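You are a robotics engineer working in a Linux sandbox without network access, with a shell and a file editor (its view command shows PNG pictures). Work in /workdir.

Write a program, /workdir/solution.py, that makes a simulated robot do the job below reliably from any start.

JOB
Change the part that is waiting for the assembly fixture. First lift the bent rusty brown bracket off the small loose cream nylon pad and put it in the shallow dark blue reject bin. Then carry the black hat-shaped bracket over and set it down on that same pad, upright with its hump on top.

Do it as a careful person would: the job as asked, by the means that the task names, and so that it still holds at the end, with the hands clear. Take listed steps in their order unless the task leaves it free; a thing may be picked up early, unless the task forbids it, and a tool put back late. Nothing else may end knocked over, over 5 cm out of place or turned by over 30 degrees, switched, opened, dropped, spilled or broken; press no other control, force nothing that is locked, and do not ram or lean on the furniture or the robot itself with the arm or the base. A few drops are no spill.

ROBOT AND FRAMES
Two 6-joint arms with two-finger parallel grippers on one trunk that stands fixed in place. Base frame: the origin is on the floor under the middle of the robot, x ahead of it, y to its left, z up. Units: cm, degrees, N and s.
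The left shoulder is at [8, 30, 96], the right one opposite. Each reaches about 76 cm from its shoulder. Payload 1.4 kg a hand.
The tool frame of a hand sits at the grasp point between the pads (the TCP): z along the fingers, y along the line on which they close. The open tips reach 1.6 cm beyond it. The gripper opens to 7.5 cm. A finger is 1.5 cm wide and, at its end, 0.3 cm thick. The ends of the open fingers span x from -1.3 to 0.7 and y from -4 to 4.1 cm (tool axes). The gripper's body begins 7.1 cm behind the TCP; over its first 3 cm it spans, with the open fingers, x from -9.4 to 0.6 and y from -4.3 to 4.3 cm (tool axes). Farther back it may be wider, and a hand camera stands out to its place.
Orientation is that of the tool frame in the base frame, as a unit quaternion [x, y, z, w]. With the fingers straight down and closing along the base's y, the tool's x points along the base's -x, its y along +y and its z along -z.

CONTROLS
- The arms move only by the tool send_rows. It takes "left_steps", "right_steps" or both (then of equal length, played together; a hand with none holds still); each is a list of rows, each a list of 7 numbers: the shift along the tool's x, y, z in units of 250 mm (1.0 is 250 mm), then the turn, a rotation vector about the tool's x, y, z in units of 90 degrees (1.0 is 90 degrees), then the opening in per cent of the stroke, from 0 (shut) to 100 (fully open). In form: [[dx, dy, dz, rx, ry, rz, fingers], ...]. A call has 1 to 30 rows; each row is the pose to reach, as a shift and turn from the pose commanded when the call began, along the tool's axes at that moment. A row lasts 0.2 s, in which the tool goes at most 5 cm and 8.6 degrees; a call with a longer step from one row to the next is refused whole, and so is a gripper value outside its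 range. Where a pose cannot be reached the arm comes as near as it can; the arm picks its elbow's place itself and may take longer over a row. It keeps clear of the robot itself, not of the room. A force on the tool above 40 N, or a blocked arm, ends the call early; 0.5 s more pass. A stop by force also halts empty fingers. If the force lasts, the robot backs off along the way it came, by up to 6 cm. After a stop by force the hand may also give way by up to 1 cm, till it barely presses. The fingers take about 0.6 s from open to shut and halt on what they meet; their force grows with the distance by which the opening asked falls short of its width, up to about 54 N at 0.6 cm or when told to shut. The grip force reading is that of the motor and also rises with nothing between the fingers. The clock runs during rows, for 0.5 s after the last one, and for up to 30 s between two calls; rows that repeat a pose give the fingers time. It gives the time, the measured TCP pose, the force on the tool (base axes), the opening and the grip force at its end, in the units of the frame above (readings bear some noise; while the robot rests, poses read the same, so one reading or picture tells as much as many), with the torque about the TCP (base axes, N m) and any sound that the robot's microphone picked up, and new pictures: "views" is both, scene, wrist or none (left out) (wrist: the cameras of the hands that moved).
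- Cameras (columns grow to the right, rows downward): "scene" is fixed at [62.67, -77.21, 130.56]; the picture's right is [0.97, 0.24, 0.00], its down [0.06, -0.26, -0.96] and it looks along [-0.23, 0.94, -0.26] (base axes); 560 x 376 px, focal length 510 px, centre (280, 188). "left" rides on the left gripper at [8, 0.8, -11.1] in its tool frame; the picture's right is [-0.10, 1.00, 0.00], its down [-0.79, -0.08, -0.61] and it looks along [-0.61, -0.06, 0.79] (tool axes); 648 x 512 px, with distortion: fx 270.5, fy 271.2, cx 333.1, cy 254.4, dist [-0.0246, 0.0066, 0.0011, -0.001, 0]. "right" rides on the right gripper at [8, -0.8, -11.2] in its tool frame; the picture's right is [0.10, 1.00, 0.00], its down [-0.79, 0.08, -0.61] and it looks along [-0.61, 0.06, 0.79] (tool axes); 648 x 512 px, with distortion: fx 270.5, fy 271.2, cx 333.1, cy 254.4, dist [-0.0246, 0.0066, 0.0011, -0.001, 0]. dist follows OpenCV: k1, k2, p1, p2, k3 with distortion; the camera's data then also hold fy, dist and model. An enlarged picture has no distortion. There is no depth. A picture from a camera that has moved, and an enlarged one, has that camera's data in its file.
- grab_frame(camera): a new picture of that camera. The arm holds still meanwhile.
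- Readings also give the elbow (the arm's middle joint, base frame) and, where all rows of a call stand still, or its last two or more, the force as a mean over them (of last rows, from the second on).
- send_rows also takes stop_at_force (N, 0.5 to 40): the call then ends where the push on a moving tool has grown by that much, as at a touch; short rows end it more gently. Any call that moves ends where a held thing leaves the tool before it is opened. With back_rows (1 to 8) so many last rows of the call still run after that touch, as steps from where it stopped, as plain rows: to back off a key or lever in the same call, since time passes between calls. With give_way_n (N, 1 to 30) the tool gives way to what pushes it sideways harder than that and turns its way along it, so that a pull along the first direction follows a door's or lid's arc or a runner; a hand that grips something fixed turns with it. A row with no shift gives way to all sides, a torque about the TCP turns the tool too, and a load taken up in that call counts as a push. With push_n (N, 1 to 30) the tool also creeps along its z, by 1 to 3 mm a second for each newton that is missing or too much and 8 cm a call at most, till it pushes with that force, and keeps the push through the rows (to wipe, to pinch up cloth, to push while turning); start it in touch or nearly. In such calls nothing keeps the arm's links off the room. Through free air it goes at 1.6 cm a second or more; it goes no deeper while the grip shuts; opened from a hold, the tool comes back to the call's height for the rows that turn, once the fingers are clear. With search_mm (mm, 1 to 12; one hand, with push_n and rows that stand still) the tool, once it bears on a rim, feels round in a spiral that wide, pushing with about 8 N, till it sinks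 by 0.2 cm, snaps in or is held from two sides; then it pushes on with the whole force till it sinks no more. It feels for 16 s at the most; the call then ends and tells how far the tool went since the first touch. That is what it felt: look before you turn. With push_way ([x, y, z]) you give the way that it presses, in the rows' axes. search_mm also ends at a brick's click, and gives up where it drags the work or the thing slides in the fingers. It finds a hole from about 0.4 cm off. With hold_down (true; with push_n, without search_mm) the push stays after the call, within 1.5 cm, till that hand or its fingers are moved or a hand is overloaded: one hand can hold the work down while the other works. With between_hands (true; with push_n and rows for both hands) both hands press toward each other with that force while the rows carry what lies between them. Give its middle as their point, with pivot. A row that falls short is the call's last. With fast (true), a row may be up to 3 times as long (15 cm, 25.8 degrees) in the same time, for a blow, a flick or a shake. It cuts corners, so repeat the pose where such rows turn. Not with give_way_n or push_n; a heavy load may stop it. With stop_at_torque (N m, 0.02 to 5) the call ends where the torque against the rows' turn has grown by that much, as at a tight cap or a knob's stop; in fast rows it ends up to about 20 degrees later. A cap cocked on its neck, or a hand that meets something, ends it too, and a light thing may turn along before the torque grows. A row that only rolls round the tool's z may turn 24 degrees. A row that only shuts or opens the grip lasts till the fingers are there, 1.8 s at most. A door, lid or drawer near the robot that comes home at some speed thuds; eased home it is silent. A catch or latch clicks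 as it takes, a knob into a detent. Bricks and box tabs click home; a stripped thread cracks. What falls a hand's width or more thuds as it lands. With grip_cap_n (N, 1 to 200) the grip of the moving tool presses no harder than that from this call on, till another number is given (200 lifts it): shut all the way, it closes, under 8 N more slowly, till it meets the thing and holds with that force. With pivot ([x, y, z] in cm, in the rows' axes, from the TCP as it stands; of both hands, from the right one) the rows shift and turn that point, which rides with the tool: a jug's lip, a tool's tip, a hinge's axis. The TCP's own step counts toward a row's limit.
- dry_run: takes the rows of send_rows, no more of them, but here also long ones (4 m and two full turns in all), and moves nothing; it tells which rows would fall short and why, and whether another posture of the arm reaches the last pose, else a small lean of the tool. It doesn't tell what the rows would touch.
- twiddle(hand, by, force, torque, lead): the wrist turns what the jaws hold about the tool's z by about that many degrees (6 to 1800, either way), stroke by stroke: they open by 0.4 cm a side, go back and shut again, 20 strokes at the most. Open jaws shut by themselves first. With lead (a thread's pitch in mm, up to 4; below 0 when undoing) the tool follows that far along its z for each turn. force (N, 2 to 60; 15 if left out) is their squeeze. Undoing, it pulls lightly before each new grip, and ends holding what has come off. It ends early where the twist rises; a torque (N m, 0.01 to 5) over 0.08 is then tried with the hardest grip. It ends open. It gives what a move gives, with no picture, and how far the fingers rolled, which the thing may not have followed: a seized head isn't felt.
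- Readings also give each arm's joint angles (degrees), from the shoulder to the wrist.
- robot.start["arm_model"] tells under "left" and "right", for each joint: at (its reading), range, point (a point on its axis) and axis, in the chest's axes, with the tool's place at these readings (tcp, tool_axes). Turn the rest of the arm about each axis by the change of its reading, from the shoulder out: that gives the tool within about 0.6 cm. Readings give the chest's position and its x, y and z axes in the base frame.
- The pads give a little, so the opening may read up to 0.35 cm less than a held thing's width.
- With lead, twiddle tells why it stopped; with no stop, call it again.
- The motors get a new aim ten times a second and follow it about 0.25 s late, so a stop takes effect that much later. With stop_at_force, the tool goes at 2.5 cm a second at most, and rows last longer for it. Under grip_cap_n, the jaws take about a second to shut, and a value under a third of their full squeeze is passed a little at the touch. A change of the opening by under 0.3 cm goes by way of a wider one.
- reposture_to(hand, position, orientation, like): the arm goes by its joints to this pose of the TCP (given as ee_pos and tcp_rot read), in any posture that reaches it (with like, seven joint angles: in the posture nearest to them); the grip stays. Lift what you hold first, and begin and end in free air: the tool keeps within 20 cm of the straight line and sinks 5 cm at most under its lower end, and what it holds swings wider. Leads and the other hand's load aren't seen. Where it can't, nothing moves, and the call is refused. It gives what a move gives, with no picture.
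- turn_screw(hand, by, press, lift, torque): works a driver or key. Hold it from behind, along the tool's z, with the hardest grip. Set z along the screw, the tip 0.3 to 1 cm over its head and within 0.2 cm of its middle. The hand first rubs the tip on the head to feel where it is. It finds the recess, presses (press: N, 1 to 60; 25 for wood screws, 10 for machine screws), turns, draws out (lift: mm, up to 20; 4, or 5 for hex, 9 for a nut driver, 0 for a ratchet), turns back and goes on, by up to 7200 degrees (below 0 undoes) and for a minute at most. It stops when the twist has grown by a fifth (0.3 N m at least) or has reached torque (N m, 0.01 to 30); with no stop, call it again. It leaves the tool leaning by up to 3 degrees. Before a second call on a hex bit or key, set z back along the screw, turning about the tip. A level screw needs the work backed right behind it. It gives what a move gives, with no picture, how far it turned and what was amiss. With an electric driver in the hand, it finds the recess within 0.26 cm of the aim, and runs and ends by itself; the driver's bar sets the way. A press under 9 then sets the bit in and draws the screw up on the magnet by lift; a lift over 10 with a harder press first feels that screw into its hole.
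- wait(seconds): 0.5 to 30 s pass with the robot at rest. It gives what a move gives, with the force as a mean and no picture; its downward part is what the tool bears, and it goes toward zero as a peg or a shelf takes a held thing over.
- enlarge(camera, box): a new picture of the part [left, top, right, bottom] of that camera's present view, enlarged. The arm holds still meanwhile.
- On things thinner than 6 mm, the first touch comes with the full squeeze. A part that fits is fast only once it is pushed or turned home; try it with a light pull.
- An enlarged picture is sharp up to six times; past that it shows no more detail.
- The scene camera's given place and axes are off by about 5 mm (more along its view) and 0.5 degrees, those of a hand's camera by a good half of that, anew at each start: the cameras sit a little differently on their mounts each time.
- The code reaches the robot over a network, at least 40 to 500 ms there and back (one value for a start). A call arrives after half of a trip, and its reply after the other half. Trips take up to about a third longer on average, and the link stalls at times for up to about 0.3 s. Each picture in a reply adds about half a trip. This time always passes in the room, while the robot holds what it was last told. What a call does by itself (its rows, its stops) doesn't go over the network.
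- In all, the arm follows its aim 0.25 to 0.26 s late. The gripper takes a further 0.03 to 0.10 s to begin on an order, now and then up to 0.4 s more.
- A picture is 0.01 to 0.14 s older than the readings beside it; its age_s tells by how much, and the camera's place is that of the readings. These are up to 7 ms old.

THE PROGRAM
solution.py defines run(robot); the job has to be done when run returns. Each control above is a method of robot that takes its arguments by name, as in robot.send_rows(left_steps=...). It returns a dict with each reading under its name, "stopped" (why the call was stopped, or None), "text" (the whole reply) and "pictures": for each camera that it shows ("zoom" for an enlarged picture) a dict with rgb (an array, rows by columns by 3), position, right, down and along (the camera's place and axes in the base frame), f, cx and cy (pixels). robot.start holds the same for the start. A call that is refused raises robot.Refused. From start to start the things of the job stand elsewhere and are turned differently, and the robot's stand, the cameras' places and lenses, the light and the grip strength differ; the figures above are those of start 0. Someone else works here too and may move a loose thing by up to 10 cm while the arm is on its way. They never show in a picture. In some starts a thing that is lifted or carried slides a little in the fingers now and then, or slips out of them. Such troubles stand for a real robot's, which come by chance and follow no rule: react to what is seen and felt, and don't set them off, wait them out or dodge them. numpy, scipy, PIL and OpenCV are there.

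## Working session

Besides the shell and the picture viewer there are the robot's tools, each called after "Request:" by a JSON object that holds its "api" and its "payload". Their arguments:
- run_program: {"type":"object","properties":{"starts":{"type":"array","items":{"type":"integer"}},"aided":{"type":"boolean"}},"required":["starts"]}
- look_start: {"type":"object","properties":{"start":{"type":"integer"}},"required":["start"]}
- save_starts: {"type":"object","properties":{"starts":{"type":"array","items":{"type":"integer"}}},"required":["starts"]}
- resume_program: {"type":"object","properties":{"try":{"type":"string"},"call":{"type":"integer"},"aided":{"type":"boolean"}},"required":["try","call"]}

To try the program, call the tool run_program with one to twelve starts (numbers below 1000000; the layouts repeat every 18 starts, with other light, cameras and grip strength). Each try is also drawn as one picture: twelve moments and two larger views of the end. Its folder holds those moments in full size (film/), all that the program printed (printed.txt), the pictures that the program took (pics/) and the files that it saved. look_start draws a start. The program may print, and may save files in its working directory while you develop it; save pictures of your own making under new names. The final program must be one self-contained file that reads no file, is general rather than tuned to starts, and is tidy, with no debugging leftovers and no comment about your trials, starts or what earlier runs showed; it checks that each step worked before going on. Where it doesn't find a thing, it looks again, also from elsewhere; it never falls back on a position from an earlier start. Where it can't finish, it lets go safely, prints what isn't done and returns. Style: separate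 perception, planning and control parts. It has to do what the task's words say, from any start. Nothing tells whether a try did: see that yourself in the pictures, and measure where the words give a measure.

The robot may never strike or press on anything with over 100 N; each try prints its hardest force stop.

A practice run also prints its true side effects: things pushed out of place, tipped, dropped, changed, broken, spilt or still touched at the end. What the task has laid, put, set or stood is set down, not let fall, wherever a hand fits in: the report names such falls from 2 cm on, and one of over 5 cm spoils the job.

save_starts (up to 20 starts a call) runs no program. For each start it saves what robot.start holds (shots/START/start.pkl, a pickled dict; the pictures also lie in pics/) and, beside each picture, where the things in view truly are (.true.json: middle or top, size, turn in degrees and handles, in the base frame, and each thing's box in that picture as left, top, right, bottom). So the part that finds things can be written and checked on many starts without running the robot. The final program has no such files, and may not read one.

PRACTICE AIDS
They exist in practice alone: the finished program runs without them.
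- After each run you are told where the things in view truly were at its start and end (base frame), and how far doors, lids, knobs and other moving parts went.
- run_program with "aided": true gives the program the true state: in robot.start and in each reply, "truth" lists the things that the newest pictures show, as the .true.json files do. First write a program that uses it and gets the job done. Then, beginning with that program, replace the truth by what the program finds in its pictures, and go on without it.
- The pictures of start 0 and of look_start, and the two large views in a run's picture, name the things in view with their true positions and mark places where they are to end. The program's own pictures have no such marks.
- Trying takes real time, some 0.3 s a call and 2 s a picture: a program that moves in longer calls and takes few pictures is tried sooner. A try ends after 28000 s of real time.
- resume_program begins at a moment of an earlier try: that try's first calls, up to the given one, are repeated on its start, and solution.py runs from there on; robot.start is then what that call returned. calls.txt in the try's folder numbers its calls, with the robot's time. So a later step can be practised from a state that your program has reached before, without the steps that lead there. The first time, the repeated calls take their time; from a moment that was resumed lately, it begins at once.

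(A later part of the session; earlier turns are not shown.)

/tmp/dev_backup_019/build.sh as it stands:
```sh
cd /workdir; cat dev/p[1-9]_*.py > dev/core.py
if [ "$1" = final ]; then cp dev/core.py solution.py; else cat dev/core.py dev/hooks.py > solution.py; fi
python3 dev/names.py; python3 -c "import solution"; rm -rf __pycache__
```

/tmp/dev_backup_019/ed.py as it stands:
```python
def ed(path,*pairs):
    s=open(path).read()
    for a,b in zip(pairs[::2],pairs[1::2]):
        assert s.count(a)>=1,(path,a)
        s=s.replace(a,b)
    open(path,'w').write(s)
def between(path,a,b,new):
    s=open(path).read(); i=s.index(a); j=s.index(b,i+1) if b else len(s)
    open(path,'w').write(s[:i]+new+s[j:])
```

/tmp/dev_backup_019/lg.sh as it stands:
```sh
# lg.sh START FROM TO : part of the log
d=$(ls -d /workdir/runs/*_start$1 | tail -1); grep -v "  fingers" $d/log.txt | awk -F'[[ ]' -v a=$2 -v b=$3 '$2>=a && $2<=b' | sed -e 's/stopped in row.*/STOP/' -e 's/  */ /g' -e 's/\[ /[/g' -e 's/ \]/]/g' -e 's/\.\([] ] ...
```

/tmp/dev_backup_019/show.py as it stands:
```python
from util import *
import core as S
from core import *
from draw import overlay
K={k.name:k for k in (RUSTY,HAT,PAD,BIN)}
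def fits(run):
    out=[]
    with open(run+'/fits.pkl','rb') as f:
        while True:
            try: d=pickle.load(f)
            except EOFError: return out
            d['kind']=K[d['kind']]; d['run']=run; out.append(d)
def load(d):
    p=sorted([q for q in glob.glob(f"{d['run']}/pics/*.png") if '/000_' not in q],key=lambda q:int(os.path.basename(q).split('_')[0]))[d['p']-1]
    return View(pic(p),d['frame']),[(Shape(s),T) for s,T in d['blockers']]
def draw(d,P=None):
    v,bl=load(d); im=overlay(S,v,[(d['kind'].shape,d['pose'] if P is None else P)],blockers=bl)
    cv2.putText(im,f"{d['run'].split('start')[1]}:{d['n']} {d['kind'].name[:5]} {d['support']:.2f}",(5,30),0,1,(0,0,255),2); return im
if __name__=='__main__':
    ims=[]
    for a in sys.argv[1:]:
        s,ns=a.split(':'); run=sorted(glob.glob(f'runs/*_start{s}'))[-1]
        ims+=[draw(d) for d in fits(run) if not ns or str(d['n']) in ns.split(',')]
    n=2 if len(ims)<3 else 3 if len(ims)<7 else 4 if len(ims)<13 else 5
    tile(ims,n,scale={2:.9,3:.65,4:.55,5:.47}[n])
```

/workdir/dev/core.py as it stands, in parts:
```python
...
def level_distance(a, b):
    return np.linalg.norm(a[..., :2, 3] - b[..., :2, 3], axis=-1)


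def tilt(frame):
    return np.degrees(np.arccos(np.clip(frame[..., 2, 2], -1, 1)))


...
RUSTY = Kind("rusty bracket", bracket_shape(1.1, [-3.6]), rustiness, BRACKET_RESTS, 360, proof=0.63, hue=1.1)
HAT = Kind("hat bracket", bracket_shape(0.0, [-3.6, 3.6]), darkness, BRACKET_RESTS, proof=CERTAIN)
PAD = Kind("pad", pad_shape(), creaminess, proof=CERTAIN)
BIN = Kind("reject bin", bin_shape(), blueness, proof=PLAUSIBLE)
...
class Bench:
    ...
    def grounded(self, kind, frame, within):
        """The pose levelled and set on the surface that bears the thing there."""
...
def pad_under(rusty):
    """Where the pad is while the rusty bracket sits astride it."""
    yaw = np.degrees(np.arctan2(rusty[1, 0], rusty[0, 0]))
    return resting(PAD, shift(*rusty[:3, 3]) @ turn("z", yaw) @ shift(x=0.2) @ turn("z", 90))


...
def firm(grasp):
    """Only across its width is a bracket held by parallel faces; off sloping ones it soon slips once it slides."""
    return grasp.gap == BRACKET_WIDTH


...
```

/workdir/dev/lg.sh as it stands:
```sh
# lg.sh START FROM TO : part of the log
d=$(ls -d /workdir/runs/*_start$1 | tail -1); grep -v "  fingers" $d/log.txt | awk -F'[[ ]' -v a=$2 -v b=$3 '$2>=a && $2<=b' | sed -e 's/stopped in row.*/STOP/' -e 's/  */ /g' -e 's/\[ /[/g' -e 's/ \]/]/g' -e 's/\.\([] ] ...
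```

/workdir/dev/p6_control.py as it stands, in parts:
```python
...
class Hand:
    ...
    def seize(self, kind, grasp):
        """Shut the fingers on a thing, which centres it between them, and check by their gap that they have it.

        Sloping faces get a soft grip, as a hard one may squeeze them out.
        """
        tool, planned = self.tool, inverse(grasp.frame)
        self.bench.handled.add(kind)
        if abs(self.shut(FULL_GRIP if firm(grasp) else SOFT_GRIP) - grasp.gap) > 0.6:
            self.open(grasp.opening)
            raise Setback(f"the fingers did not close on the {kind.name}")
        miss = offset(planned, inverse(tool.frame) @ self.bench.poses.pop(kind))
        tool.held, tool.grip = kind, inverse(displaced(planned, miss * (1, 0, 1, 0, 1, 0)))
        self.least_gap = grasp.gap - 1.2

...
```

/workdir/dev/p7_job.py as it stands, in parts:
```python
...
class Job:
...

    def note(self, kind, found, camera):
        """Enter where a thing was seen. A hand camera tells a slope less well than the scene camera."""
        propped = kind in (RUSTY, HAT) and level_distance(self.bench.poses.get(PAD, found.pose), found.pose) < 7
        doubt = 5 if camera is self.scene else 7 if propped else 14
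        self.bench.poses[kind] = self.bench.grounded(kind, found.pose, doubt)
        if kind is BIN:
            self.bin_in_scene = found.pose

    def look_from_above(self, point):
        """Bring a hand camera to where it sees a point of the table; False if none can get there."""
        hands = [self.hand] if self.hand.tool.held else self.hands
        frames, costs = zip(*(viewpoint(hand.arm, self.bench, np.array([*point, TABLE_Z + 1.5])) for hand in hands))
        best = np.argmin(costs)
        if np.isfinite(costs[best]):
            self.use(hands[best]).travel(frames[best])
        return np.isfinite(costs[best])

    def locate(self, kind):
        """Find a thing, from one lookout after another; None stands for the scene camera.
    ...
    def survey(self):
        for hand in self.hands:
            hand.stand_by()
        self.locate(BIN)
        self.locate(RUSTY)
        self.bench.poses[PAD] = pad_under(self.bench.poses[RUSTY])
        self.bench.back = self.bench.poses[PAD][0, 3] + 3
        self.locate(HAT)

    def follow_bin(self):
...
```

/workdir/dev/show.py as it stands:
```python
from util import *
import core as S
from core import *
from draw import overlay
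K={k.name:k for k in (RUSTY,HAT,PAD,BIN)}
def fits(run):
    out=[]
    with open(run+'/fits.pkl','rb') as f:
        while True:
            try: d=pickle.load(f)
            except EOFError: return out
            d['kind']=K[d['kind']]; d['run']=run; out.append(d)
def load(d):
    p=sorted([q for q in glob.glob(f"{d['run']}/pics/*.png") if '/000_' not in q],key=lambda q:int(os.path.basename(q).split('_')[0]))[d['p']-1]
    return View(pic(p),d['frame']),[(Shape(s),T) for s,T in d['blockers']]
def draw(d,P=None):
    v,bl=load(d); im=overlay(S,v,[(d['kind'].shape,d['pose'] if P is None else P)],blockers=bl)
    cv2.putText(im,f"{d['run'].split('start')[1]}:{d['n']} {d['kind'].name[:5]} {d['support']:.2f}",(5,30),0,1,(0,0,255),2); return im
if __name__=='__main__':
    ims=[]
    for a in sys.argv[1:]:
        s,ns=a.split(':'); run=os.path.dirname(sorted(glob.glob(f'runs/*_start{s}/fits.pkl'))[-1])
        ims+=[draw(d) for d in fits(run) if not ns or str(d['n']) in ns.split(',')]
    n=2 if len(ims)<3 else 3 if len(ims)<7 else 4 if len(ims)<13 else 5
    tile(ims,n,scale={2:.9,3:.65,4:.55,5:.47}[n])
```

```bash
cd /workdir && sh dev/lg.sh 263 6 24 | grep -v " mv " | cut -c1-110; python3 dev/show.py 263:8,9,10,16,23; cat dev/p3_search.py
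```

```text
[6 8s] identify reject bin [47.2 33.7 96.1] y-177 t0 s0.87 v1.00 
[8 8s] identify rusty [53.4 1 89.9] y-16 t6 s0.65 v1.00 
[9 8s] identify rusty [39.4 34.4 94.6] y-20 t18 s0.47 v0.66 
[11 8s] identify hat [48.8 -14 91.8] y118 t0 s0.83 v0.91 
[12 8s] GRASP rusty left [52.8 1.2 93.1] h-16 r-0 l34 op6.4 c1.5 sp3.9 rm2.6
[16 20s] track rusty [54.3 1.5 91.8] y0 t15 s0.37 v0.87 d[0.9 0.6 0.2] [-11 -4 15]
[16 20s] SETBACK the rusty is not where it was
[23 28s] identify rusty [57.8 1.3 90.8] y-89 t9 s0.73 v1.00 
[24 28s] GRASP rusty left [57.2 1.5 93.2] h1 r-9 l37 op6.2 c0.0 sp2.6 rm4.5


def rustiness(rgb):
    return 10 * (rgb[..., 0] - rgb[..., 1]) / (rgb[..., 0] + rgb[..., 1] + 20)


def blueness(rgb):
    return 8 * (rgb[..., 2] - rgb[..., 0]) / (rgb[..., 2] + rgb[..., 0] + 20)


def darkness(rgb):
    return -2.5 * np.log(rgb.max(-1) + 10)


def creaminess(rgb):
    return 2.5 * np.log(rgb[..., 1] + 10) + 12 * (rgb[..., 1] - rgb[..., 2]) / (rgb[..., 1] + rgb[..., 2] + 20)


# A kind of thing: its cue is the measure of colour that sets it off from the table, its rests are the
# ways it can lie, it looks the same again after a turn by its period, its proof is the support
# that a sighting needs to tell it from the things round it, and its hue is the least value of its cue.
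Kind = namedtuple("Kind", "name shape cue rests period proof hue", defaults=((0,), 180, CLEAR, -np.inf))
BRACKET_RESTS = (0, 180, 90, -90)
RUSTY = Kind("rusty bracket", bracket_shape(1.1, [-3.6]), rustiness, BRACKET_RESTS, 360, proof=0.63, hue=1.1)
HAT = Kind("hat bracket", bracket_shape(0.0, [-3.6, 3.6]), darkness, BRACKET_RESTS, proof=CERTAIN)
PAD = Kind("pad", pad_shape(), creaminess, proof=CERTAIN)
BIN = Kind("reject bin", bin_shape(), blueness, proof=PLAUSIBLE)
BIN_WALLS = Shape(bin_walls(BIN_LIP, BIN_HEIGHT / 2))
PALM = Shape([box((-12, 1.2), (-7, 7), (-5, -20))])


def lowest(kind, frame):
    return apply(frame, kind.shape.corners)[..., 2].min(-1)


def resting(kind, frame, height=TABLE_Z):
    """The pose raised or lowered until the thing touches a level surface."""
    return raised(frame, height - lowest(kind, frame))


def levelled(kind, frame, within):
    """The pose set exactly on the nearest of the thing's rests, if that is no more than `within` away."""
    up = max((frame[:3, :3] @ turn("x", rest)[2, :3] for rest in kind.rests), key=lambda axis: axis[2])
    return swung(frame, up, UP, frame[:3, 3]) if up[2] > np.cos(np.radians(within)) else frame


def likely_spots(view, kind, area, count, blockers=()):
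    """The points of an area of the table where a patch of the thing's colour and size stands out most."""
    radius, height = kind.shape.radius, -lowest(kind, np.eye(4))
    grid = area + (0, 0, height + 0.4)
    grid = grid[view.shows(view.project(grid), 4)]
    for other, place in blockers:
        local = apply(inverse(place), np.vstack([view.eye, grid]))
        grid = grid[~other.blocks(local[0], local[1:])]
    if not len(grid):
        return []
    circle = np.array([(np.cos(a), np.sin(a), 0) for a in np.radians(range(0, 360, 20))])
    rise = (unit((grid - view.eye) * (1, 1, 0)) @ circle.T)[..., None] * (0, 0, height)
    inner = kind.cue(view.colours(view.project(grid[:, None] + 0.25 * radius * circle)))
    outer = kind.cue(view.colours(view.project(grid[:, None] + 1.2 * radius * circle + rise)))
    score = np.clip(inner - np.percentile(outer, 65, axis=1)[:, None], -0.5, 2).mean(1)
    spots = []
    while len(spots) < count and score.max() > 0.25:
        spots.append(grid[score.argmax()])
        score[np.linalg.norm(grid - spots[-1], axis=1) < 1.1 * radius] = 0
    return spots


def match_outlines(view, kind, guesses, reach, blockers=()):
    """Swing each guess up to `reach` (cm) about the eye, and nearer or farther, to where its outline matches best.

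    Gives (score, pose) for each, the best first. A match counts for less if only some sides have an edge.
    """
    middle, scale = guesses[0][:3, 3], 30 / kind.shape.radius
    slide = int(reach * scale) + 1
    patch = view.facing(middle, scale, slide + 50)
    down, across = np.gradient(kind.cue(patch.rgb))
    strength, direction = np.tanh(np.hypot(across, down) / 0.12), np.arctan2(down, across)
    responses = np.array([strength * np.maximum(np.cos(direction - k * np.pi / 8), 0) ** 6 for k in range(16)])
    windows = np.lib.stride_tricks.sliding_window_view(responses, (2 * slide + 1,) * 2, axis=(1, 2))
    stretches = np.exp(np.arange(-2, 3) * min(0.4 * reach / patch.depth(middle), 0.07))

    def scores(pixels, ways):
        cells = np.clip(np.rint(pixels).astype(int) - slide, 0, windows.shape[1] - 1)
        quarters = [part.mean(0) for part in np.array_split(windows[ways, cells[:, 1], cells[:, 0]], 4)]
        return np.mean(quarters, axis=0) - 0.7 * np.std(quarters, axis=0)

    matches = []
    for guess in guesses:
        points, pixels, normals, outline = visible_edges(patch, kind.shape, guess, blockers)
        ways = np.rint(np.arctan2(normals[:, 1], normals[:, 0]) * 8 / np.pi).astype(int) % 16
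        used = sorted(np.flatnonzero(outline & view.shows(view.project(points))), key=ways.__getitem__)
        if len(used) < 8:
            continue
        table = np.array([scores(patch.centre + (pixels[used] - patch.centre) / stretch, ways[used])
                          for stretch in stretches])
        size, row, column = np.unravel_index(table.argmax(), table.shape)
        farther = shift(*(middle - view.eye) * (stretches[size] - 1)) @ guess
        toward = patch.ray(patch.centre + (column - slide, row - slide))
        matches.append((table.max(), swung(farther, middle - view.eye, toward, view.eye)))
    return sorted(matches, key=lambda match: -match[0])


def best_of(sightings):
    return max(sightings, key=lambda sighting: sighting.support + sighting.detail + min(sighting.seen, 0.5))


def best_fit(view, kind, guesses, reach, spread, blockers=(), tries=3):
    """The best supported sighting that any of the guesses leads to."""
    starts = [start for _, start in match_outlines(view, kind, guesses, reach, blockers)[:tries]]
    return best_of(fit_edges(view, kind.shape, start, spread, kind.cue, blockers, 0.045 * kind.shape.radius)
                   for start in [guesses[0], *starts])


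def lying_at(kind, spot, step, rests):
    """Poses of a thing at a spot of the table: on each of the given rests, turned in steps."""
    attitudes = [turn("x", rest) for rest in rests]
    if kind is RUSTY and 0 in rests:
        attitudes.append(turn("y", -10))
    return [resting(kind, shift(*spot) @ turn("z", yaw) @ attitude)
            for attitude in attitudes for yaw in range(0, kind.period, step)]


def ranked_spots(view, kind, area, rests, blockers=()):
    """Likely spots in a wide picture, ordered by how well the thing's outline matches there."""
    ranked = []
    for spot in likely_spots(view, kind, area, 20, blockers):
        matches = match_outlines(view, kind, lying_at(kind, spot, 20, rests), 0.7 * kind.shape.radius)
        if matches:
            score, frame = matches[0]
            sight = frame[:3, 3] - view.eye
            ranked.append((score, view.eye + sight * (resting(kind, frame)[2, 3] - view.eye[2]) / sight[2]))
    spots = []
    for _, spot in sorted(ranked, key=lambda item: -item[0]):
        if all(np.linalg.norm(spot - other) > 0.5 * kind.shape.radius for other in spots):
            spots.append(spot)
    return spots


def identify(view, kind, spot, rests, blockers=()):
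    """Find how a thing lies near a spot, on one of the given rests."""
    sway = 10 if len(kind.rests) > 1 else 1
    spread, sightings = (1, 1, 1, sway, sway, 10), []
    for rest in rests:
        found = best_fit(view, kind, lying_at(kind, spot, 10, [rest]), 0.6 * kind.shape.radius, spread, blockers, 6)
        sightings += [found, track(view, kind, found.pose, 0.5, blockers, sway)]
    return best_of(sightings)


def track(view, kind, guess, reach, blockers=(), sway=5):
    """Find a thing that lies about as guessed, up to `reach` away."""
    lean = min(np.degrees(0.7 * reach / view.depth(guess[:3, 3])), 10)
    turns = [(0, 0, 0), (0, 0, -6), (0, 0, 6), (lean, 0, 0), (-lean, 0, 0), (0, lean, 0), (0, -lean, 0)]
    guesses = [displaced(guess, np.array((0, 0, 0, *angles))) for angles in turns]
    return best_fit(view, kind, guesses, reach, (1, 1, 1, sway, sway, 6), blockers)


def colour_match(view, kind, frame, blockers):
    """How well (0 to 1) that which lies just inside a thing's outline has its colour."""
    _, pixels, normals, outline = visible_edges(view, kind.shape, frame, blockers)
    inside = (pixels + 0.4 * view.scale(frame[:3, 3]) * normals)[None, outline]
    return np.clip(1 + np.median(kind.cue(view.colours(inside))) - kind.hue, 0, 1) if outline.any() else 0.0


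def finger_offset(view, gap):
    """Where a view in the tool frame shows the fingers, against where they should be; None if unclear."""
    fingers = Kind("fingers", finger_shape(gap), darkness)
    matches = match_outlines(view, fingers, [np.eye(4)], 0.6)
    starts = [shift(*start[:3, 3] + view.frame[:3, 2] * far) for _, start in matches for far in (0, -0.3, 0.3)]
    found = best_of(fit_edges(view, fingers.shape, start, (0.3, 0.3, 0.3, 0.05, 0.05, 0.05), darkness, slack=0.4)
                    for start in [np.eye(4), *starts])
    return found.pose if found.support > 0.5 else None
```

View /workdir/dev/t.png

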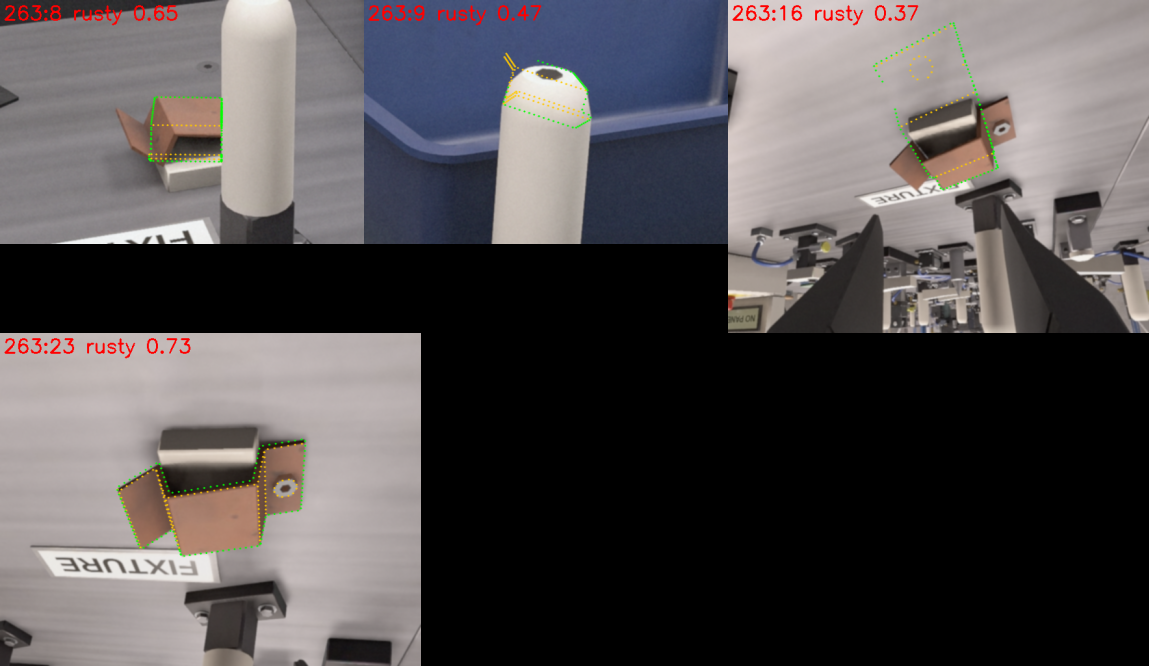

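```bash
cd /workdir && python3 - <<'E'
import sys; sys.path.insert(0,'dev')
from ed import *
between('dev/p7_job.py','    def note(self, kind','    def look_from_above','''    def note(self, kind, found, camera):
        """Enter where a thing was seen. A hand camera tells a slope less well than the scene camera.

        Until it is moved, the rusty bracket sits aslant on the pad, hides it and so tells where it is.
        """
        bench = self.bench
        untouched = kind is RUSTY and kind not in bench.handled
        propped = untouched or (kind in (RUSTY, HAT) and level_distance(bench.poses[PAD], found.pose) < 7)
        bench.poses[kind] = bench.grounded(kind, found.pose, 5 if camera is self.scene else 7 if propped else 14)
        if untouched and (PAD not in bench.poses or tilt(bench.poses[kind]) > 1):
            bench.poses[PAD] = pad_under(bench.poses[kind])
            bench.back = bench.poses[PAD][0, 3] + 3
        if kind is BIN:
            self.bin_in_scene = found.pose

''')
ed('dev/p7_job.py','''        self.locate(BIN)
        self.locate(RUSTY)
        self.bench.poses[PAD] = pad_under(self.bench.poses[RUSTY])
        self.bench.back = self.bench.poses[PAD][0, 3] + 3
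        self.locate(HAT)
''','''        for kind in (BIN, RUSTY, HAT):
            self.locate(kind)
''')
ed('dev/p6_control.py','self.least_gap = grasp.gap - 1.2','self.least_gap = grasp.gap - (0.5 if firm(grasp) else 1.2)')
E
sed -n '/def note/,/def look_from_above/p' dev/p7_job.py | head -30; cat dev/ed.py; sh dev/build.sh; cat dev/p2_fit.py
```

```text
    def note(self, kind, found, camera):
        """Enter where a thing was seen. A hand camera tells a slope less well than the scene camera.

        Until it is moved, the rusty bracket sits aslant on the pad, hides it and so tells where it is.
        """
        bench = self.bench
        untouched = kind is RUSTY and kind not in bench.handled
        propped = untouched or (kind in (RUSTY, HAT) and level_distance(bench.poses[PAD], found.pose) < 7)
        bench.poses[kind] = bench.grounded(kind, found.pose, 5 if camera is self.scene else 7 if propped else 14)
        if untouched and (PAD not in bench.poses or tilt(bench.poses[kind]) > 1):
            bench.poses[PAD] = pad_under(bench.poses[kind])
            bench.back = bench.poses[PAD][0, 3] + 3
        if kind is BIN:
            self.bin_in_scene = found.pose

    def look_from_above(self, point):
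def ed(path,*pairs):
    s=open(path).read()
    for a,b in zip(pairs[::2],pairs[1::2]):
        assert s.count(a)>=1,(path,a)
        s=s.replace(a,b)
    open(path,'w').write(s)
def between(path,a,b,new):
    s=open(path).read(); i=s.index(a); j=s.index(b,i+1) if b else len(s)
    open(path,'w').write(s[:i]+new+s[j:])


# ======================================================================================
# Perception
# ======================================================================================

Sighting = namedtuple("Sighting", "pose support seen detail", defaults=(0.0, 0.0, 0.0))
CERTAIN, CLEAR, PLAUSIBLE = 0.8, 0.68, 0.5


def shown(found, support=PLAUSIBLE, seen=0.3):
    return found.support > support and found.seen > seen


def near(found, poses):
    return any(level_distance(found.pose, other) < 4 for other in poses)


class View:
    """An undistorted picture together with its camera."""

    def __init__(self, picture, frame=None, blur=0.9):
        self.focal = np.array([picture["f"], picture.get("fy", picture["f"])], float)
        self.centre = np.array([picture["cx"], picture["cy"]], float) - 0.5
        rgb = np.ascontiguousarray(picture["rgb"], np.float32)
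        if "dist" in picture:
            lens = np.diag([*self.focal, 1.0])
            lens[:2, 2] = self.centre
            rgb = cv2.undistort(rgb, lens, np.asarray(picture["dist"], float))
        self.rgb = cv2.GaussianBlur(rgb, (0, 0), blur)
        self.size = np.array(rgb.shape[1::-1])
        self.frame = camera_frame(picture) if frame is None else frame

    @property
    def eye(self):
        return self.frame[:3, 3]

    def project(self, points):
        local = (np.asarray(points) - self.eye) @ self.frame[:3, :3]
        return local[..., :2] / np.maximum(local[..., 2:], 0.5) * self.focal + self.centre

    def ray(self, pixel):
        """Direction through a pixel, scaled to a depth of one."""
        return self.frame[:3, :3] @ np.append((np.asarray(pixel) - self.centre) / self.focal, 1)

    def depth(self, point):
        return max((point - self.eye) @ self.frame[:3, 2], 0.5)

    def scale(self, point):
        """Pixels per cm at a point."""
        return self.focal[0] / self.depth(point)

    def shows(self, pixels, border=2):
        return ((pixels >= border) & (pixels < self.size - 1 - border)).all(-1)

    def colours(self, pixels):
        return cv2.remap(self.rgb, pixels.astype(np.float32), None, cv2.INTER_LINEAR,
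                         borderMode=cv2.BORDER_REPLICATE)

    def facing(self, point, scale, half):
        """A small square view from the same eye straight at a point, with `scale` pixels per cm there."""
        sight = point - self.eye
        frame, focal = swung(self.frame, self.frame[:3, 2], sight, self.eye), scale * np.linalg.norm(sight)
        rays = np.dstack(np.meshgrid(np.arange(-half, half + 1), np.arange(-half, half + 1), focal))
        soft = copy(self)
        soft.rgb = cv2.GaussianBlur(self.rgb, (0, 0), np.clip(0.4 * self.focal[0] / focal - 0.4, 0.1, 5))
        rgb = soft.colours(self.project(apply(frame, rays)))
        return View({"rgb": rgb, "f": focal, "cx": half + 0.5, "cy": half + 0.5}, frame, 0.7)


def camera_frame(picture):
    axes = np.column_stack([picture["right"], picture["down"], picture["along"]])
    return pose(Rotation.from_matrix(axes).as_matrix(), picture["position"])


def visible_edges(view, shape, frame, blockers=(), border=2):
    """The edge points that a view shows: places, pixels, picture normals and which lie on the outline.

    On the outline the normal points into the body.
    """
    eye = apply(inverse(frame), [view.eye])[0]
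    keep = ~shape.blocks(eye, shape.points)
    points = apply(frame, shape.points)
    keep &= view.shows(view.project(points), border)
    for other, place in blockers:
        local = apply(inverse(place), np.vstack([view.eye, points]))
        keep &= ~other.blocks(local[0], local[1:])
    local, tangents, points = shape.points[keep], shape.tangents[keep], points[keep]
    aside = unit(np.cross(tangents, local - eye))
    ahead, behind = (shape.face.blocks(eye, eye + 4 * (local + step * aside - eye)) for step in (0.06, -0.005))
    back, fore = (shape.face.blocks(eye, eye + 4 * (local + step * aside - eye)) for step in (-0.06, 0.005))
    aside[back & ~fore] *= -1
    pixels = view.project(points)
    along = unit(view.project(points + 0.05 * tangents @ frame[:3, :3].T) - pixels)
    inward = view.project(points + 0.05 * aside @ frame[:3, :3].T) - pixels
    normals = unit(inward - along * (inward * along).sum(1, keepdims=True))
    outline = (ahead & ~behind) | (back & ~fore)
    shown = outline | shape.sharp[keep]
    return points[shown], pixels[shown], normals[shown], outline[shown]


def edge_candidates(view, pixels, normals, outline, reach, cue):
    """Along each normal: where the picture has edges (pixels from the point) and how marked they are (0 to 1)."""
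    steps = np.arange(-reach - 2, reach + 3.0)
    lines = pixels[:, None] + normals[:, None] * steps[:, None]
    along = (normals[:, ::-1] * (1, -1))[:, None]
    colour = np.mean([view.colours(lines + k * along) for k in (-3, -1.5, 0, 1.5, 3)], axis=0)
    change = (colour[:, 2:] - colour[:, :-2]) / 2
    size = np.linalg.norm(change, axis=-1)
    before, here, after = size[:, :-2], size[:, 1:-1], size[:, 2:]
    peak = (here > before) & (here >= after)
    places = steps[2:-2] + peak * (after - before) / np.maximum(2 * (2 * here - before - after), 1e-6)
    relative = (change / (colour[:, 1:-1] + 25))[:, 1:-1]
    contrast = relative.mean(-1) ** 2 + 16 * relative.var(-1)
    strength = peak * contrast / (contrast + 0.03 ** 2)
    likeness = cue(colour[outline])
    strength[outline] *= np.clip(0.3 + 2.5 * (likeness[:, 4:] - likeness[:, :-4]), 0.15, 1)
    return places, strength


def fit_edges(view, shape, guess, spread, cue, blockers=(), slack=0.25):
    """Refine a pose until the model's edges lie on the picture's.

    `spread` is how far each of the six coordinates may stray from the guess and `slack` how far (cm)
    an edge may be from where the guess puts it. The sighting tells which share of the outline
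    is in view (seen), which share of that has an edge under it (support), and the same of all edges (detail).
    """
    frame, stiffness = guess, np.diag(1 / np.square(np.asarray(spread, float)))
    scale = view.scale(guess[:3, 3])
    finest = max(0.8, 0.025 * scale)
    for blur in np.geomspace(max(slack * scale, 2.0), finest, 7):
        points, pixels, normals, outline = visible_edges(view, shape, frame, blockers)
        if outline.sum() < 8:
            return Sighting(guess)
        places, strength = edge_candidates(view, pixels, normals, outline, int(3 * blur + 2), cue)
        slopes = np.stack([((view.project(points + 0.01 * axis) - pixels) * normals).sum(1) / 0.01
                           for axis in np.eye(3)], axis=1)
        slopes = np.hstack([slopes, np.radians(np.cross(points - frame[:3, 3], slopes))])
        strayed, step = offset(guess, frame), np.zeros(6)
        shares = np.where(outline, 1.0, 0.5 if shape.plain else 0.5 * finest / blur)
        for _ in range(6):
            weights = strength * np.exp(-0.5 * ((places - (slopes @ step)[:, None]) / blur) ** 2)
            total = weights.sum(1)
            targets = (weights * places).sum(1) / np.maximum(total, 1e-9)
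            trust = total / (total + 0.3) * shares / blur ** 2
            step = np.linalg.solve((slopes.T * trust) @ slopes + stiffness,
                                   (slopes.T * trust) @ targets - stiffness @ strayed)
        frame = displaced(frame, step)
    matched = (strength * (np.abs(places - (slopes @ step)[:, None]) < 1.8 * finest)).max(1)
    whole = visible_edges(view, shape, frame, border=-np.inf)[3].sum()
    return Sighting(frame, matched[outline].mean(), outline.sum() / max(whole, 1), matched.mean())
```

Request:
{"api": "run_program", "payload": {"starts": [270,271,272,273,274,275,276,277,278,281,296,299]}}

```text
start 270: the program ran to its end; ended at 207 s after 113 calls; force stops 0; side effects: none; picture: runs/033_start270/film.png
truly, at the start (base frame, cm): bent rusty bracket middle [58.0, 14.8, 91.9], turned -90.0 degrees; blue reject bin middle [48.7, 49.7, 95.0], turned -25.0 degrees; black hat bracket middle [54.2, -9.8, 91.1], turned 64.0 degrees; spare nylon rest pad middle [58.0, 14.6, 90.7], turned -90.0 degrees
truly, at the end (base frame, cm): bent rusty bracket middle [50.2, 53.5, 91.5], turned 84.0 degrees; blue reject bin middle [48.7, 49.7, 95.0], turned -25.0 degrees; black hat bracket middle [58.1, 14.9, 92.5], turned 48.0 degrees; spare nylon rest pad middle [58.0, 14.6, 90.7], turned -90.0 degrees
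truly, parts that move: front left clamp arm turns from 0 (shut) to 115 (open) degrees: 115 at the start, 115 to 115 on the way, 115 at the end; fixture clamp switch turns from 0 (shut) to 90 (open) degrees: 0 at the start, 0 to 0 on the way, 0 at the end
Done: the rusty bracket is in the reject bin and the hat bracket stands on the pad.

start 271: the program ran to its end; ended at 170 s after 110 calls; force stops 0; side effects: none; picture: runs/033_start271/film.png
truly, at the start (base frame, cm): bent rusty bracket middle [58.0, 13.1, 91.9], turned -90.0 degrees; blue reject bin middle [48.9, 42.3, 95.0], turned -18.0 degrees; black hat bracket middle [58.1, 2.2, 91.1], turned -10.0 degrees; spare nylon rest pad middle [58.0, 12.9, 90.7], turned -90.0 degrees; fixture clamp switch middle [68.3, -44.0, 98.8], turned to 0.0 degrees (shut 0.0, open 90.0)
truly, at the end (base frame, cm): bent rusty bracket middle [48.3, 38.6, 91.5], turned -90.0 degrees; blue reject bin middle [48.9, 42.3, 95.0], turned -18.0 degrees; black hat bracket middle [58.2, 13.0, 92.5], turned 31.0 degrees; spare nylon rest pad middle [58.0, 12.9, 90.7], turned -90.0 degrees
truly, parts that move: fixture clamp switch turns from 0 (shut) to 90 (open) degrees: 0 at the start, 0 to 0 on the way, 0 at the end; front left clamp arm turns from 0 (shut) to 115 (open) degrees: 115 at the start, 115 to 115 on the way, 115 at the end
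Done: the rusty bracket is in the reject bin and the hat bracket stands on the pad.

start 272: the program ran to its end; ended at 227 s after 136 calls; force stops 0; side effects: none; picture: runs/033_start272/film.png
truly, at the start (base frame, cm): bent rusty bracket middle [63.0, -13.3, 91.9], turned -90.0 degrees; blue reject bin middle [52.7, 15.2, 95.0], turned -11.0 degrees; black hat bracket middle [50.6, -19.0, 91.1], turned 58.0 degrees; spare nylon rest pad middle [63.0, -13.5, 90.7], turned -90.0 degrees
truly, at the end (base frame, cm): bent rusty bracket middle [53.0, 10.7, 91.5], turned -83.0 degrees; blue reject bin middle [52.7, 15.2, 95.0], turned -11.0 degrees; black hat bracket middle [63.7, -13.3, 92.5], turned 24.0 degrees; spare nylon rest pad middle [63.2, -13.4, 90.7], turned -88.0 degrees
truly, parts that move: front left clamp arm turns from 0 (shut) to 115 (open) degrees: 115 at the start, 115 to 115 on the way, 115 at the end
Looking again: the hat bracket has slipped.
Done: the rusty bracket is in the reject bin and the hat bracket stands on the pad.

start 273: the program ran to its end; ended at 237 s after 150 calls; force stops 0; side effects: none; picture: runs/033_start273/film.png
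truly, at the start (base frame, cm): bent rusty bracket middle [68.0, -16.9, 91.9], turned -90.0 degrees; blue reject bin middle [60.6, 13.2, 95.0], turned -9.0 degrees; black hat bracket middle [58.2, -23.9, 91.1], turned -89.0 degrees; spare nylon rest pad middle [68.0, -17.1, 90.7], turned -90.0 degrees
truly, at the end (base frame, cm): bent rusty bracket middle [62.9, 9.0, 91.5], turned -80.0 degrees; blue reject bin middle [60.6, 13.2, 95.0], turned -10.0 degrees; black hat bracket middle [68.3, -17.4, 92.5], turned -57.0 degrees; spare nylon rest pad middle [67.7, -17.6, 90.7], turned -87.0 degrees
truly, parts that move: front left clamp arm turns from 0 (shut) to 115 (open) degrees: 115 at the start, 115 to 115 on the way, 115 at the end
Done: the rusty bracket is in the reject bin and the hat bracket stands on the pad.

start 274: the program ran to its end; ended at 267 s after 146 calls; force stops 0; side effects: none; picture: runs/033_start274/film.png
truly, at the start (base frame, cm): bent rusty bracket middle [58.0, -5.0, 91.9], turned -90.0 degrees; blue reject bin middle [49.2, 24.0, 95.0], turned 167.0 degrees; black hat bracket middle [51.0, -32.8, 91.1], turned -68.0 degrees; spare nylon rest pad middle [58.0, -5.2, 90.7], turned -90.0 degrees
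truly, at the end (base frame, cm): bent rusty bracket middle [50.5, 20.2, 91.5], turned -86.0 degrees; blue reject bin middle [49.2, 24.0, 95.0], turned 167.0 degrees; black hat bracket middle [57.8, -5.8, 92.5], turned 36.0 degrees; spare nylon rest pad middle [57.9, -5.4, 90.7], turned -90.0 degrees
truly, parts that move: front left clamp arm turns from 0 (shut) to 115 (open) degrees: 115 at the start, 115 to 115 on the way, 115 at the end; fixture clamp switch turns from 0 (shut) to 90 (open) degrees: 0 at the start, 0 to 0 on the way, 0 at the end; main switch turns from 0 (shut) to 90 (open) degrees: 90 at the start, 90 to 90 on the way, 90 at the end; gun test button slides from 0 (shut) to 4 (open) mm: -0 at the start, -0 to -0 on the way, -0 at the end
Looking again: the rusty bracket has slipped.
Done: the rusty bracket is in the reject bin and the hat bracket stands on the pad.

start 275: the program ran to its end; ended at 196 s after 128 calls; force stops 0; side effects: none; picture: runs/033_start275/film.png
truly, at the start (base frame, cm): bent rusty bracket middle [53.0, -7.3, 91.9], turned -90.0 degrees; blue reject bin middle [47.5, 17.0, 95.0], turned 7.0 degrees; black hat bracket middle [41.9, -16.5, 91.1], turned -96.0 degrees; spare nylon rest pad middle [53.0, -7.5, 90.7], turned -90.0 degrees; fixture clamp switch middle [63.3, -49.0, 98.8], turned to 0.0 degrees (shut 0.0, open 90.0); gun test button middle [63.3, -59.0, 98.3], slid to -0.0 (shut 0.0, open 0.4)
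truly, at the end (base frame, cm): blue reject bin middle [47.5, 17.0, 95.0], turned 7.0 degrees; black hat bracket middle [53.4, -7.4, 92.5], turned -144.0 degrees; spare nylon rest pad middle [52.9, -7.7, 90.7], turned -90.0 degrees; fixture clamp switch middle [63.3, -49.0, 98.8], turned to 0.0 degrees (shut 0.0, open 90.0)
truly, parts that move: fixture clamp switch turns from 0 (shut) to 90 (open) degrees: 0 at the start, 0 to 0 on the way, 0 at the end; gun test button slides from 0 (shut) to 4 (open) mm: -0 at the start, -0 to -0 on the way, -0 at the end; far clamp switch turns from 0 (shut) to 90 (open) degrees: 90 at the start, 90 to 90 on the way, 90 at the end; front right clamp arm turns from 0 (shut) to 115 (open) degrees: 115 at the start, 115 to 115 on the way, 115 at the end; main switch turns from 0 (shut) to 90 (open) degrees: 90 at the start, 90 to 90 on the way, 90 at the end; front left clamp arm turns from 0 (shut) to 115 (open) degrees: 115 at the start, 115 to 115 on the way, 115 at the end
Done: the rusty bracket is in the reject bin and the hat bracket stands on the pad.

start 276: the program ran to its end; ended at 337 s after 190 calls; force stops 0; side effects: none; picture: runs/033_start276/film.png
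truly, at the start (base frame, cm): bent rusty bracket middle [53.0, -6.1, 91.9], turned -90.0 degrees; blue reject bin middle [43.3, 26.5, 95.0], turned -13.0 degrees; black hat bracket middle [41.7, -25.2, 91.1], turned -55.0 degrees; spare nylon rest pad middle [53.0, -6.3, 90.7], turned -90.0 degrees
truly, at the end (base frame, cm): bent rusty bracket middle [42.8, 22.4, 91.5], turned -85.0 degrees; blue reject bin middle [43.3, 26.5, 95.0], turned -13.0 degrees; black hat bracket middle [52.9, -6.3, 92.5], turned -32.0 degrees; spare nylon rest pad middle [53.0, -6.5, 90.7], turned -89.0 degrees; fixture clamp switch middle [63.3, -44.0, 98.8], turned to 0.0 degrees (shut 0.0, open 90.0)
truly, parts that move: fixture clamp switch turns from 0 (shut) to 90 (open) degrees: 0 at the start, 0 to 0 on the way, 0 at the end; main switch turns from 0 (shut) to 90 (open) degrees: 90 at the start, 90 to 90 on the way, 90 at the end; gun test button slides from 0 (shut) to 4 (open) mm: -0 at the start, -0 to -0 on the way, -0 at the end; far clamp switch turns from 0 (shut) to 90 (open) degrees: 90 at the start, 90 to 90 on the way, 90 at the end; reset button slides from 0 (shut) to 4 (open) mm: -0 at the start, -0 to -0 on the way, -0 at the end; front right clamp arm turns from 0 (shut) to 115 (open) degrees: 115 at the start, 115 to 115 on the way, 115 at the end
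Looking again: the rusty bracket is not where it was.
Looking again: the rusty bracket has slipped.
Done: the rusty bracket is in the reject bin and the hat bracket stands on the pad.

start 277: the program ran to its end; ended at 356 s after 224 calls; force stops 0; side effects: none; picture: runs/033_start277/film.png
truly, at the start (base frame, cm): bent rusty bracket middle [58.0, -9.5, 91.9], turned -90.0 degrees; blue reject bin middle [51.8, 15.2, 95.0], turned -132.0 degrees; black hat bracket middle [50.6, -31.3, 91.1], turned -157.0 degrees; spare nylon rest pad middle [58.0, -9.7, 90.7], turned -90.0 degrees
truly, at the end (base frame, cm): bent rusty bracket middle [53.6, 15.7, 91.5], turned -24.0 degrees; blue reject bin middle [51.8, 15.2, 95.0], turned -131.0 degrees; black hat bracket middle [58.1, -9.3, 92.5], turned -143.0 degrees; spare nylon rest pad middle [58.0, -9.5, 90.7], turned -90.0 degrees
truly, parts that move: front left clamp arm turns from 0 (shut) to 115 (open) degrees: 115 at the start, 115 to 115 on the way, 115 at the end; fixture clamp switch turns from 0 (shut) to 90 (open) degrees: 0 at the start, 0 to 0 on the way, 0 at the end; main switch turns from 0 (shut) to 90 (open) degrees: 90 at the start, 90 to 90 on the way, 90 at the end; gun test button slides from 0 (shut) to 4 (open) mm: -0 at the start, -0 to -0 on the way, -0 at the end; far clamp switch turns from 0 (shut) to 90 (open) degrees: 90 at the start, 90 to 90 on the way, 90 at the end; reset button slides from 0 (shut) to 4 (open) mm: -0 at the start, -0 to -0 on the way, -0 at the end; front right clamp arm turns from 0 (shut) to 115 (open) degrees: 115 at the start, 115 to 115 on the way, 115 at the end
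Looking again: the rusty bracket has slipped.
Looking again: the rusty bracket has slipped.
Looking again: the hat bracket has slipped.
Looking again: the hat bracket has slipped.
Done: the rusty bracket is in the reject bin and the hat bracket stands on the pad.

start 278: the program ran to its end; ended at 318 s after 180 calls; force stops 0; side effects: none; picture: runs/033_start278/film.png
truly, at the start (base frame, cm): bent rusty bracket middle [58.0, -0.3, 91.9], turned -90.0 degrees; blue reject bin middle [49.6, 22.6, 95.0], turned -1.0 degrees; black hat bracket middle [50.5, -17.8, 91.1], turned 125.0 degrees; spare nylon rest pad middle [58.0, -0.5, 90.7], turned -90.0 degrees
truly, at the end (base frame, cm): bent rusty bracket middle [49.8, 18.1, 91.5], turned -91.0 degrees; blue reject bin middle [49.6, 22.6, 95.0], turned -1.0 degrees; black hat bracket middle [58.2, -0.9, 92.5], turned -136.0 degrees; spare nylon rest pad middle [57.9, -0.9, 90.7], turned -90.0 degrees
truly, parts that move: fixture clamp switch turns from 0 (shut) to 90 (open) degrees: 0 at the start, 0 to 0 on the way, 0 at the end; main switch turns from 0 (shut) to 90 (open) degrees: 90 at the start, 90 to 90 on the way, 90 at the end; gun test button slides from 0 (shut) to 4 (open) mm: -0 at the start, -0 to -0 on the way, -0 at the end
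Looking again: the rusty bracket has slipped.
Looking again: the rusty bracket is not where it was.
Looking again: the rusty bracket has slipped.
Done: the rusty bracket is in the reject bin and the hat bracket stands on the pad.

start 281: the program ran to its end; ended at 216 s after 116 calls; force stops 0; side effects: none; picture: runs/033_start281/film.png
truly, at the start (base frame, cm): bent rusty bracket middle [58.0, 0.3, 91.9], turned -90.0 degrees; blue reject bin middle [46.7, 33.6, 95.0], turned 3.0 degrees; black hat bracket middle [48.3, -14.0, 91.1], turned -62.0 degrees; spare nylon rest pad middle [58.0, 0.1, 90.7], turned -90.0 degrees
truly, at the end (base frame, cm): bent rusty bracket middle [47.4, 29.4, 91.5], turned -69.0 degrees; blue reject bin middle [46.7, 33.6, 95.0], turned 3.0 degrees; black hat bracket middle [57.9, 0.4, 92.5], turned 32.0 degrees; spare nylon rest pad middle [57.9, 0.1, 90.7], turned -89.0 degrees
truly, parts that move: front left clamp arm turns from 0 (shut) to 115 (open) degrees: 115 at the start, 115 to 115 on the way, 115 at the end; fixture clamp switch turns from 0 (shut) to 90 (open) degrees: 0 at the start, 0 to 0 on the way, 0 at the end
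Done: the rusty bracket is in the reject bin and the hat bracket stands on the pad.

start 296: the program ran to its end; ended at 226 s after 123 calls; force stops 0; side effects: none; picture: runs/033_start296/film.png
truly, at the start (base frame, cm): bent rusty bracket middle [58.0, -0.3, 91.9], turned -90.0 degrees; blue reject bin middle [49.6, 22.6, 95.0], turned -1.0 degrees; black hat bracket middle [50.5, -17.8, 91.1], turned 125.0 degrees; spare nylon rest pad middle [58.0, -0.5, 90.7], turned -90.0 degrees
truly, at the end (base frame, cm): bent rusty bracket middle [51.4, 19.2, 91.5], turned -91.0 degrees; blue reject bin middle [49.6, 22.6, 95.0], turned -1.0 degrees; black hat bracket middle [58.1, -0.7, 92.5], turned -140.0 degrees; spare nylon rest pad middle [57.9, -0.5, 90.7], turned -90.0 degrees
truly, parts that move: main switch turns from 0 (shut) to 90 (open) degrees: 90 at the start, 90 to 90 on the way, 90 at the end; fixture clamp switch turns from 0 (shut) to 90 (open) degrees: 0 at the start, 0 to 0 on the way, 0 at the end; gun test button slides from 0 (shut) to 4 (open) mm: -0 at the start, -0 to -0 on the way, -0 at the end
Done: the rusty bracket is in the reject bin and the hat bracket stands on the pad.

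start 299: the program ran to its end; ended at 221 s after 136 calls; force stops 0; side effects: none; picture: runs/033_start299/film.png
truly, at the start (base frame, cm): bent rusty bracket middle [58.0, 0.3, 91.9], turned -90.0 degrees; blue reject bin middle [46.7, 33.6, 95.0], turned 3.0 degrees; black hat bracket middle [48.3, -14.0, 91.1], turned -62.0 degrees; spare nylon rest pad middle [58.0, 0.1, 90.7], turned -90.0 degrees
truly, at the end (base frame, cm): bent rusty bracket middle [47.4, 29.3, 91.5], turned -68.0 degrees; blue reject bin middle [46.7, 33.6, 95.0], turned 3.0 degrees; black hat bracket middle [58.1, 0.1, 92.5], turned -35.0 degrees; spare nylon rest pad middle [58.0, 0.0, 90.7], turned -85.0 degrees
truly, parts that move: fixture clamp switch turns from 0 (shut) to 90 (open) degrees: 0 at the start, 0 to 0 on the way, 0 at the end
Looking again: the rusty bracket has slipped.
Done: the rusty bracket is in the reject bin and the hat bracket stands on the pad.
```

```bash
cd /workdir && grep -E "TOUCH|track rusty" runs/033_start275/log.txt | tail -3 | cut -c1-120; n=$(grep "track rusty" runs/033_start275/log.txt | tail -1 | sed 's/\[\([0-9]*\).*/\1/'); python3 dev/show.py 275:$n; sh dev/lg.sh 273 62 108 | grep -v -E "GOAL|hold" | cut -c1-110
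```

```text
[87 138s] TOUCH True above 0.21 leeway 2.5 load [49.6 21.9 93.7] y87 t33
[90 144s]    track rusty bracket [49.5 21.9 91.2] y88 t2 s0.93 v0.36 d[-0.1 -0.  -0.3] [2. 1. 6.]
[123 185s] TOUCH True above 0.24 leeway 0.9 load [54.7 -7.3 92.8] y37 t1
[62 82s] mv r 3 [52.7 -13.5 92.7] h58 r-2 l29 err [0 -0 0.1] 0 gap 4.93 F [3 1 2] 
[63 84s] mv r 3 [52.7 -13.5 92.2] h58 r-2 l30 err [0.1 0.1 0.3] 0 gap 4.9 F [4 0 3] 
[64 85s] mv r 3 [52.8 -13.4 92] h58 r-2 l30 err [0 0 0.5] 0 gap 4.87 F [2 -0 4] 
[65 87s] mv r 3 [52.8 -13.4 93.1] h58 r-3 l30 err [0 0 -0.5] 0 gap 4.9 F [-2 -1 -0] 
[65 87s] TOUCH True above -0.60 leeway 2.5 load [53.2 -12.8 91] y-30 t10
[66 88s] mv r 3 [52.8 -13.4 92.5] h58 r-3 l30 err [0 -0 0] 0 gap 6.4 F [-2 -0 0] 
[67 91s] mv r 10 [52.8 -13.4 98] h58 r-3 l30 err [0.1 -0 -0.1] 0 gap 6.4 F [-6 -2 -3] 
[68 91s] track rusty [52.9 -13.2 90.9] y-29 t4 s0.87 v0.98 d[-0.3 -0.4 -0.3] [-1 3 1]
[70 102s] mv r 5 [52.9 -13.6 105] h58 r-4 l32 err [0.1 0.2 -0.4] 1 gap 6.4 F [-5 -2 -4] 
[71 106s] mv r 20 [24.5 -30 105] h0 r-0 l12 err [0.3 0 0] 1 gap 6.4 F [3 1 1] 
[71 106s] GRASP rusty left [52.3 -12.8 91.9] h-29 r0 l44 op6.4 c0.0 sp1.0 rm2.3
[72 114s] mv l 30 [52.3 -12.8 104.7] h-30 r-3 l56 err [-0.1 0.3 1.2] 1 gap 6.4 F [-6 5 -3] 
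[73 115s] mv l 6 [52.3 -12.8 97.4] h-29 r-1 l48 err [0.1 -0.2 0.2] 1 gap 6.4 F [-1 0 1] 
[75 115s] track rusty [53.5 -14.3 91.7] y-27 t1 s0.97 v1.00 d[0.6 -1.1 0.6] [0 -1 3]
[75 115s] align l same drift [-0.4 1.2 -0.5] twist [3 1 1]
[75 115s] GRASP rusty left [52.2 -12.8 91.9] h-29 r0 l48 op6.4 c0.0 sp1.7 rm1.6
[76 118s] mv l 4 [52.2 -12.8 97.1] h-29 r-1 l50 err [-0 0.1 -0.5] 1 gap 6.4 F [-4 4 -2] 
[77 120s] mv l 6 [52.2 -12.8 94.8] h-30 r-1 l50 err [-0 -0 -0.7] 1 gap 6.4 F [5 -4 1] 
[78 120s] track rusty [52.9 -13.3 91.2] y-29 t0 s0.95 v1.00 d[-0 -0.1 0.1] [0 0 -0]
[78 120s] align l same drift [-0.4 1.2 -0.6] twist [2 1 1]
[79 123s] mv l 7 [52.2 -12.8 91.9] h-30 r-1 l49 err [-0 -0.1 0.1] 0 gap 6.4 F [4 -5 1] 
[80 123s] track rusty [52.9 -13.2 91.2] y-30 t0 s0.91 v1.00 d[-0 -0.1 0] [-0 0 -0]
[80 123s] align l same drift [-0.3 1.3 -0.6] twist [2 1 1]
[81 125s] mv l 5 [52.3 -12.8 92.1] h-29 r-0 l50 err [-0.2 0.2 -0.1] 1 gap 4.34 F [-4 2 -0] 
[82 127s] mv l 7 [52.1 -12.7 95.4] h-29 r-0 l49 err [-0.1 0.2 -0.2] 0 gap 4.34 F [-5 5 -1] 
[85 130s] mv l 7 [52 -12.5 105.7] h-29 r-3 l59 err [0 0 -2.1] 2 gap 4.34 F [-6 7 -7] 
[86 134s] mv l 17 [59.7 9.1 105.7] h-80 r22 l46 err [-0.2 -0.2 0.7] 2 gap 4.34 F [-2 -0 -2] 
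[88 134s] track reject bin [61.1 14.5 94.9] y-11 t0 s0.77 v0.39 d[1.4 1.3 -0.1] [0 -0 -2]
[88 134s] align l same drift [-1.5 -0.1 -0.5] twist [1 -1 -0]
[89 137s] mv l 8 [60.4 8.9 106.6] h-79 r30 l45 err [-0.5 -0.1 1] 1 gap 4.34 F [-6 2 -4] 
[90 138s] mv l 5 [60.4 8.8 106.3] h-80 r31 l46 err [0.2 0 -0.4] 1 gap 4.34 F [3 -2 2] 
[91 142s] mv l 16 [60.4 8.9 100.5] h-81 r24 l40 err [0.4 0.2 0.8] 2 gap 4.34 F [-3 1 -2] 
[93 147s] mv l 17 [60.4 8.9 95.5] h-81 r25 l41 err [-0 0.1 -1.7] 2 gap 4.34 F [3 -1 -1] 
[94 148s] mv l 5 [60.4 8.9 95.2] h-81 r24 l40 err [-0 0 -0.3] 0 gap 4.34 F [-8 3 -4] 
[96 150s] mv l 3 [60.5 8.9 94.4] h-81 r24 l40 err [0 -0 0.4] 0 gap 4.34 F [8 -2 1] 
[97 151s] mv l 3 [60.5 8.9 94.3] h-81 r24 l40 err [-0 0 -0.1] 0 gap 4.34 F [8 -2 0] 
[98 152s] mv l 3 [60.4 8.9 93.7] h-81 r24 l40 err [0.1 -0 0.2] 0 gap 4.34 F [6 -1 0] 
[99 153s] mv l 3 [60.5 8.9 93.3] h-81 r24 l40 err [0 -0 0.1] 0 gap 4.34 F [5 -1 1] 
[100 155s] mv l 3 [60.5 8.8 92.9] h-81 r24 l40 err [0.1 -0.1 0.2] 1 gap 4.34 F [6 -1 1] 
[101 156s] mv l 3 [60.7 8.8 92.6] h-81 r25 l41 err [0.3 -0.1 0.5] 1 gap 4.34 F [9 -1 2] 
[102 157s] mv l 3 [61 8.7 93.7] h-81 r26 l41 err [-0 0 -0.5] 0 gap 4.34 F [1 -1 -1] 
[102 157s] TOUCH True above -0.34 leeway 2.5 load [61.5 8.2 92.3] y-77 t28
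[103 158s] mv l 3 [60.9 8.7 93.1] h-81 r26 l41 err [-0.1 0 0.2] 1 gap 5.84 F [-3 1 -2] 
[104 163s] mv l 20 [60.8 8.7 105.4] h-80 r30 l44 err [-0 0 0.3] 0 gap 5.84 F [-4 1 -2] 
[105 163s] track rusty [61.7 8.4 91.3] y-80 t1 s0.85 v0.78 d[0.2 0.2 -0.2] [0 -1 -1]
[107 172s] mv l 27 [24.5 30 106.8] h-0 r0 l15 err [0.2 0.2 0] 1 gap 5.84 F [2 -1 3] 
[108 173s] mv l 3 [24.5 30 105] h-0 r-0 l12 err [-0.3 -0.1 0.1] 1 gap 5.84 F [1 2 2] 
[108 173s] GRASP hat right [58.5 -24.8 92.3] h6 r0 l48 op6.2 c0.0 sp10.9 rm2.1
```

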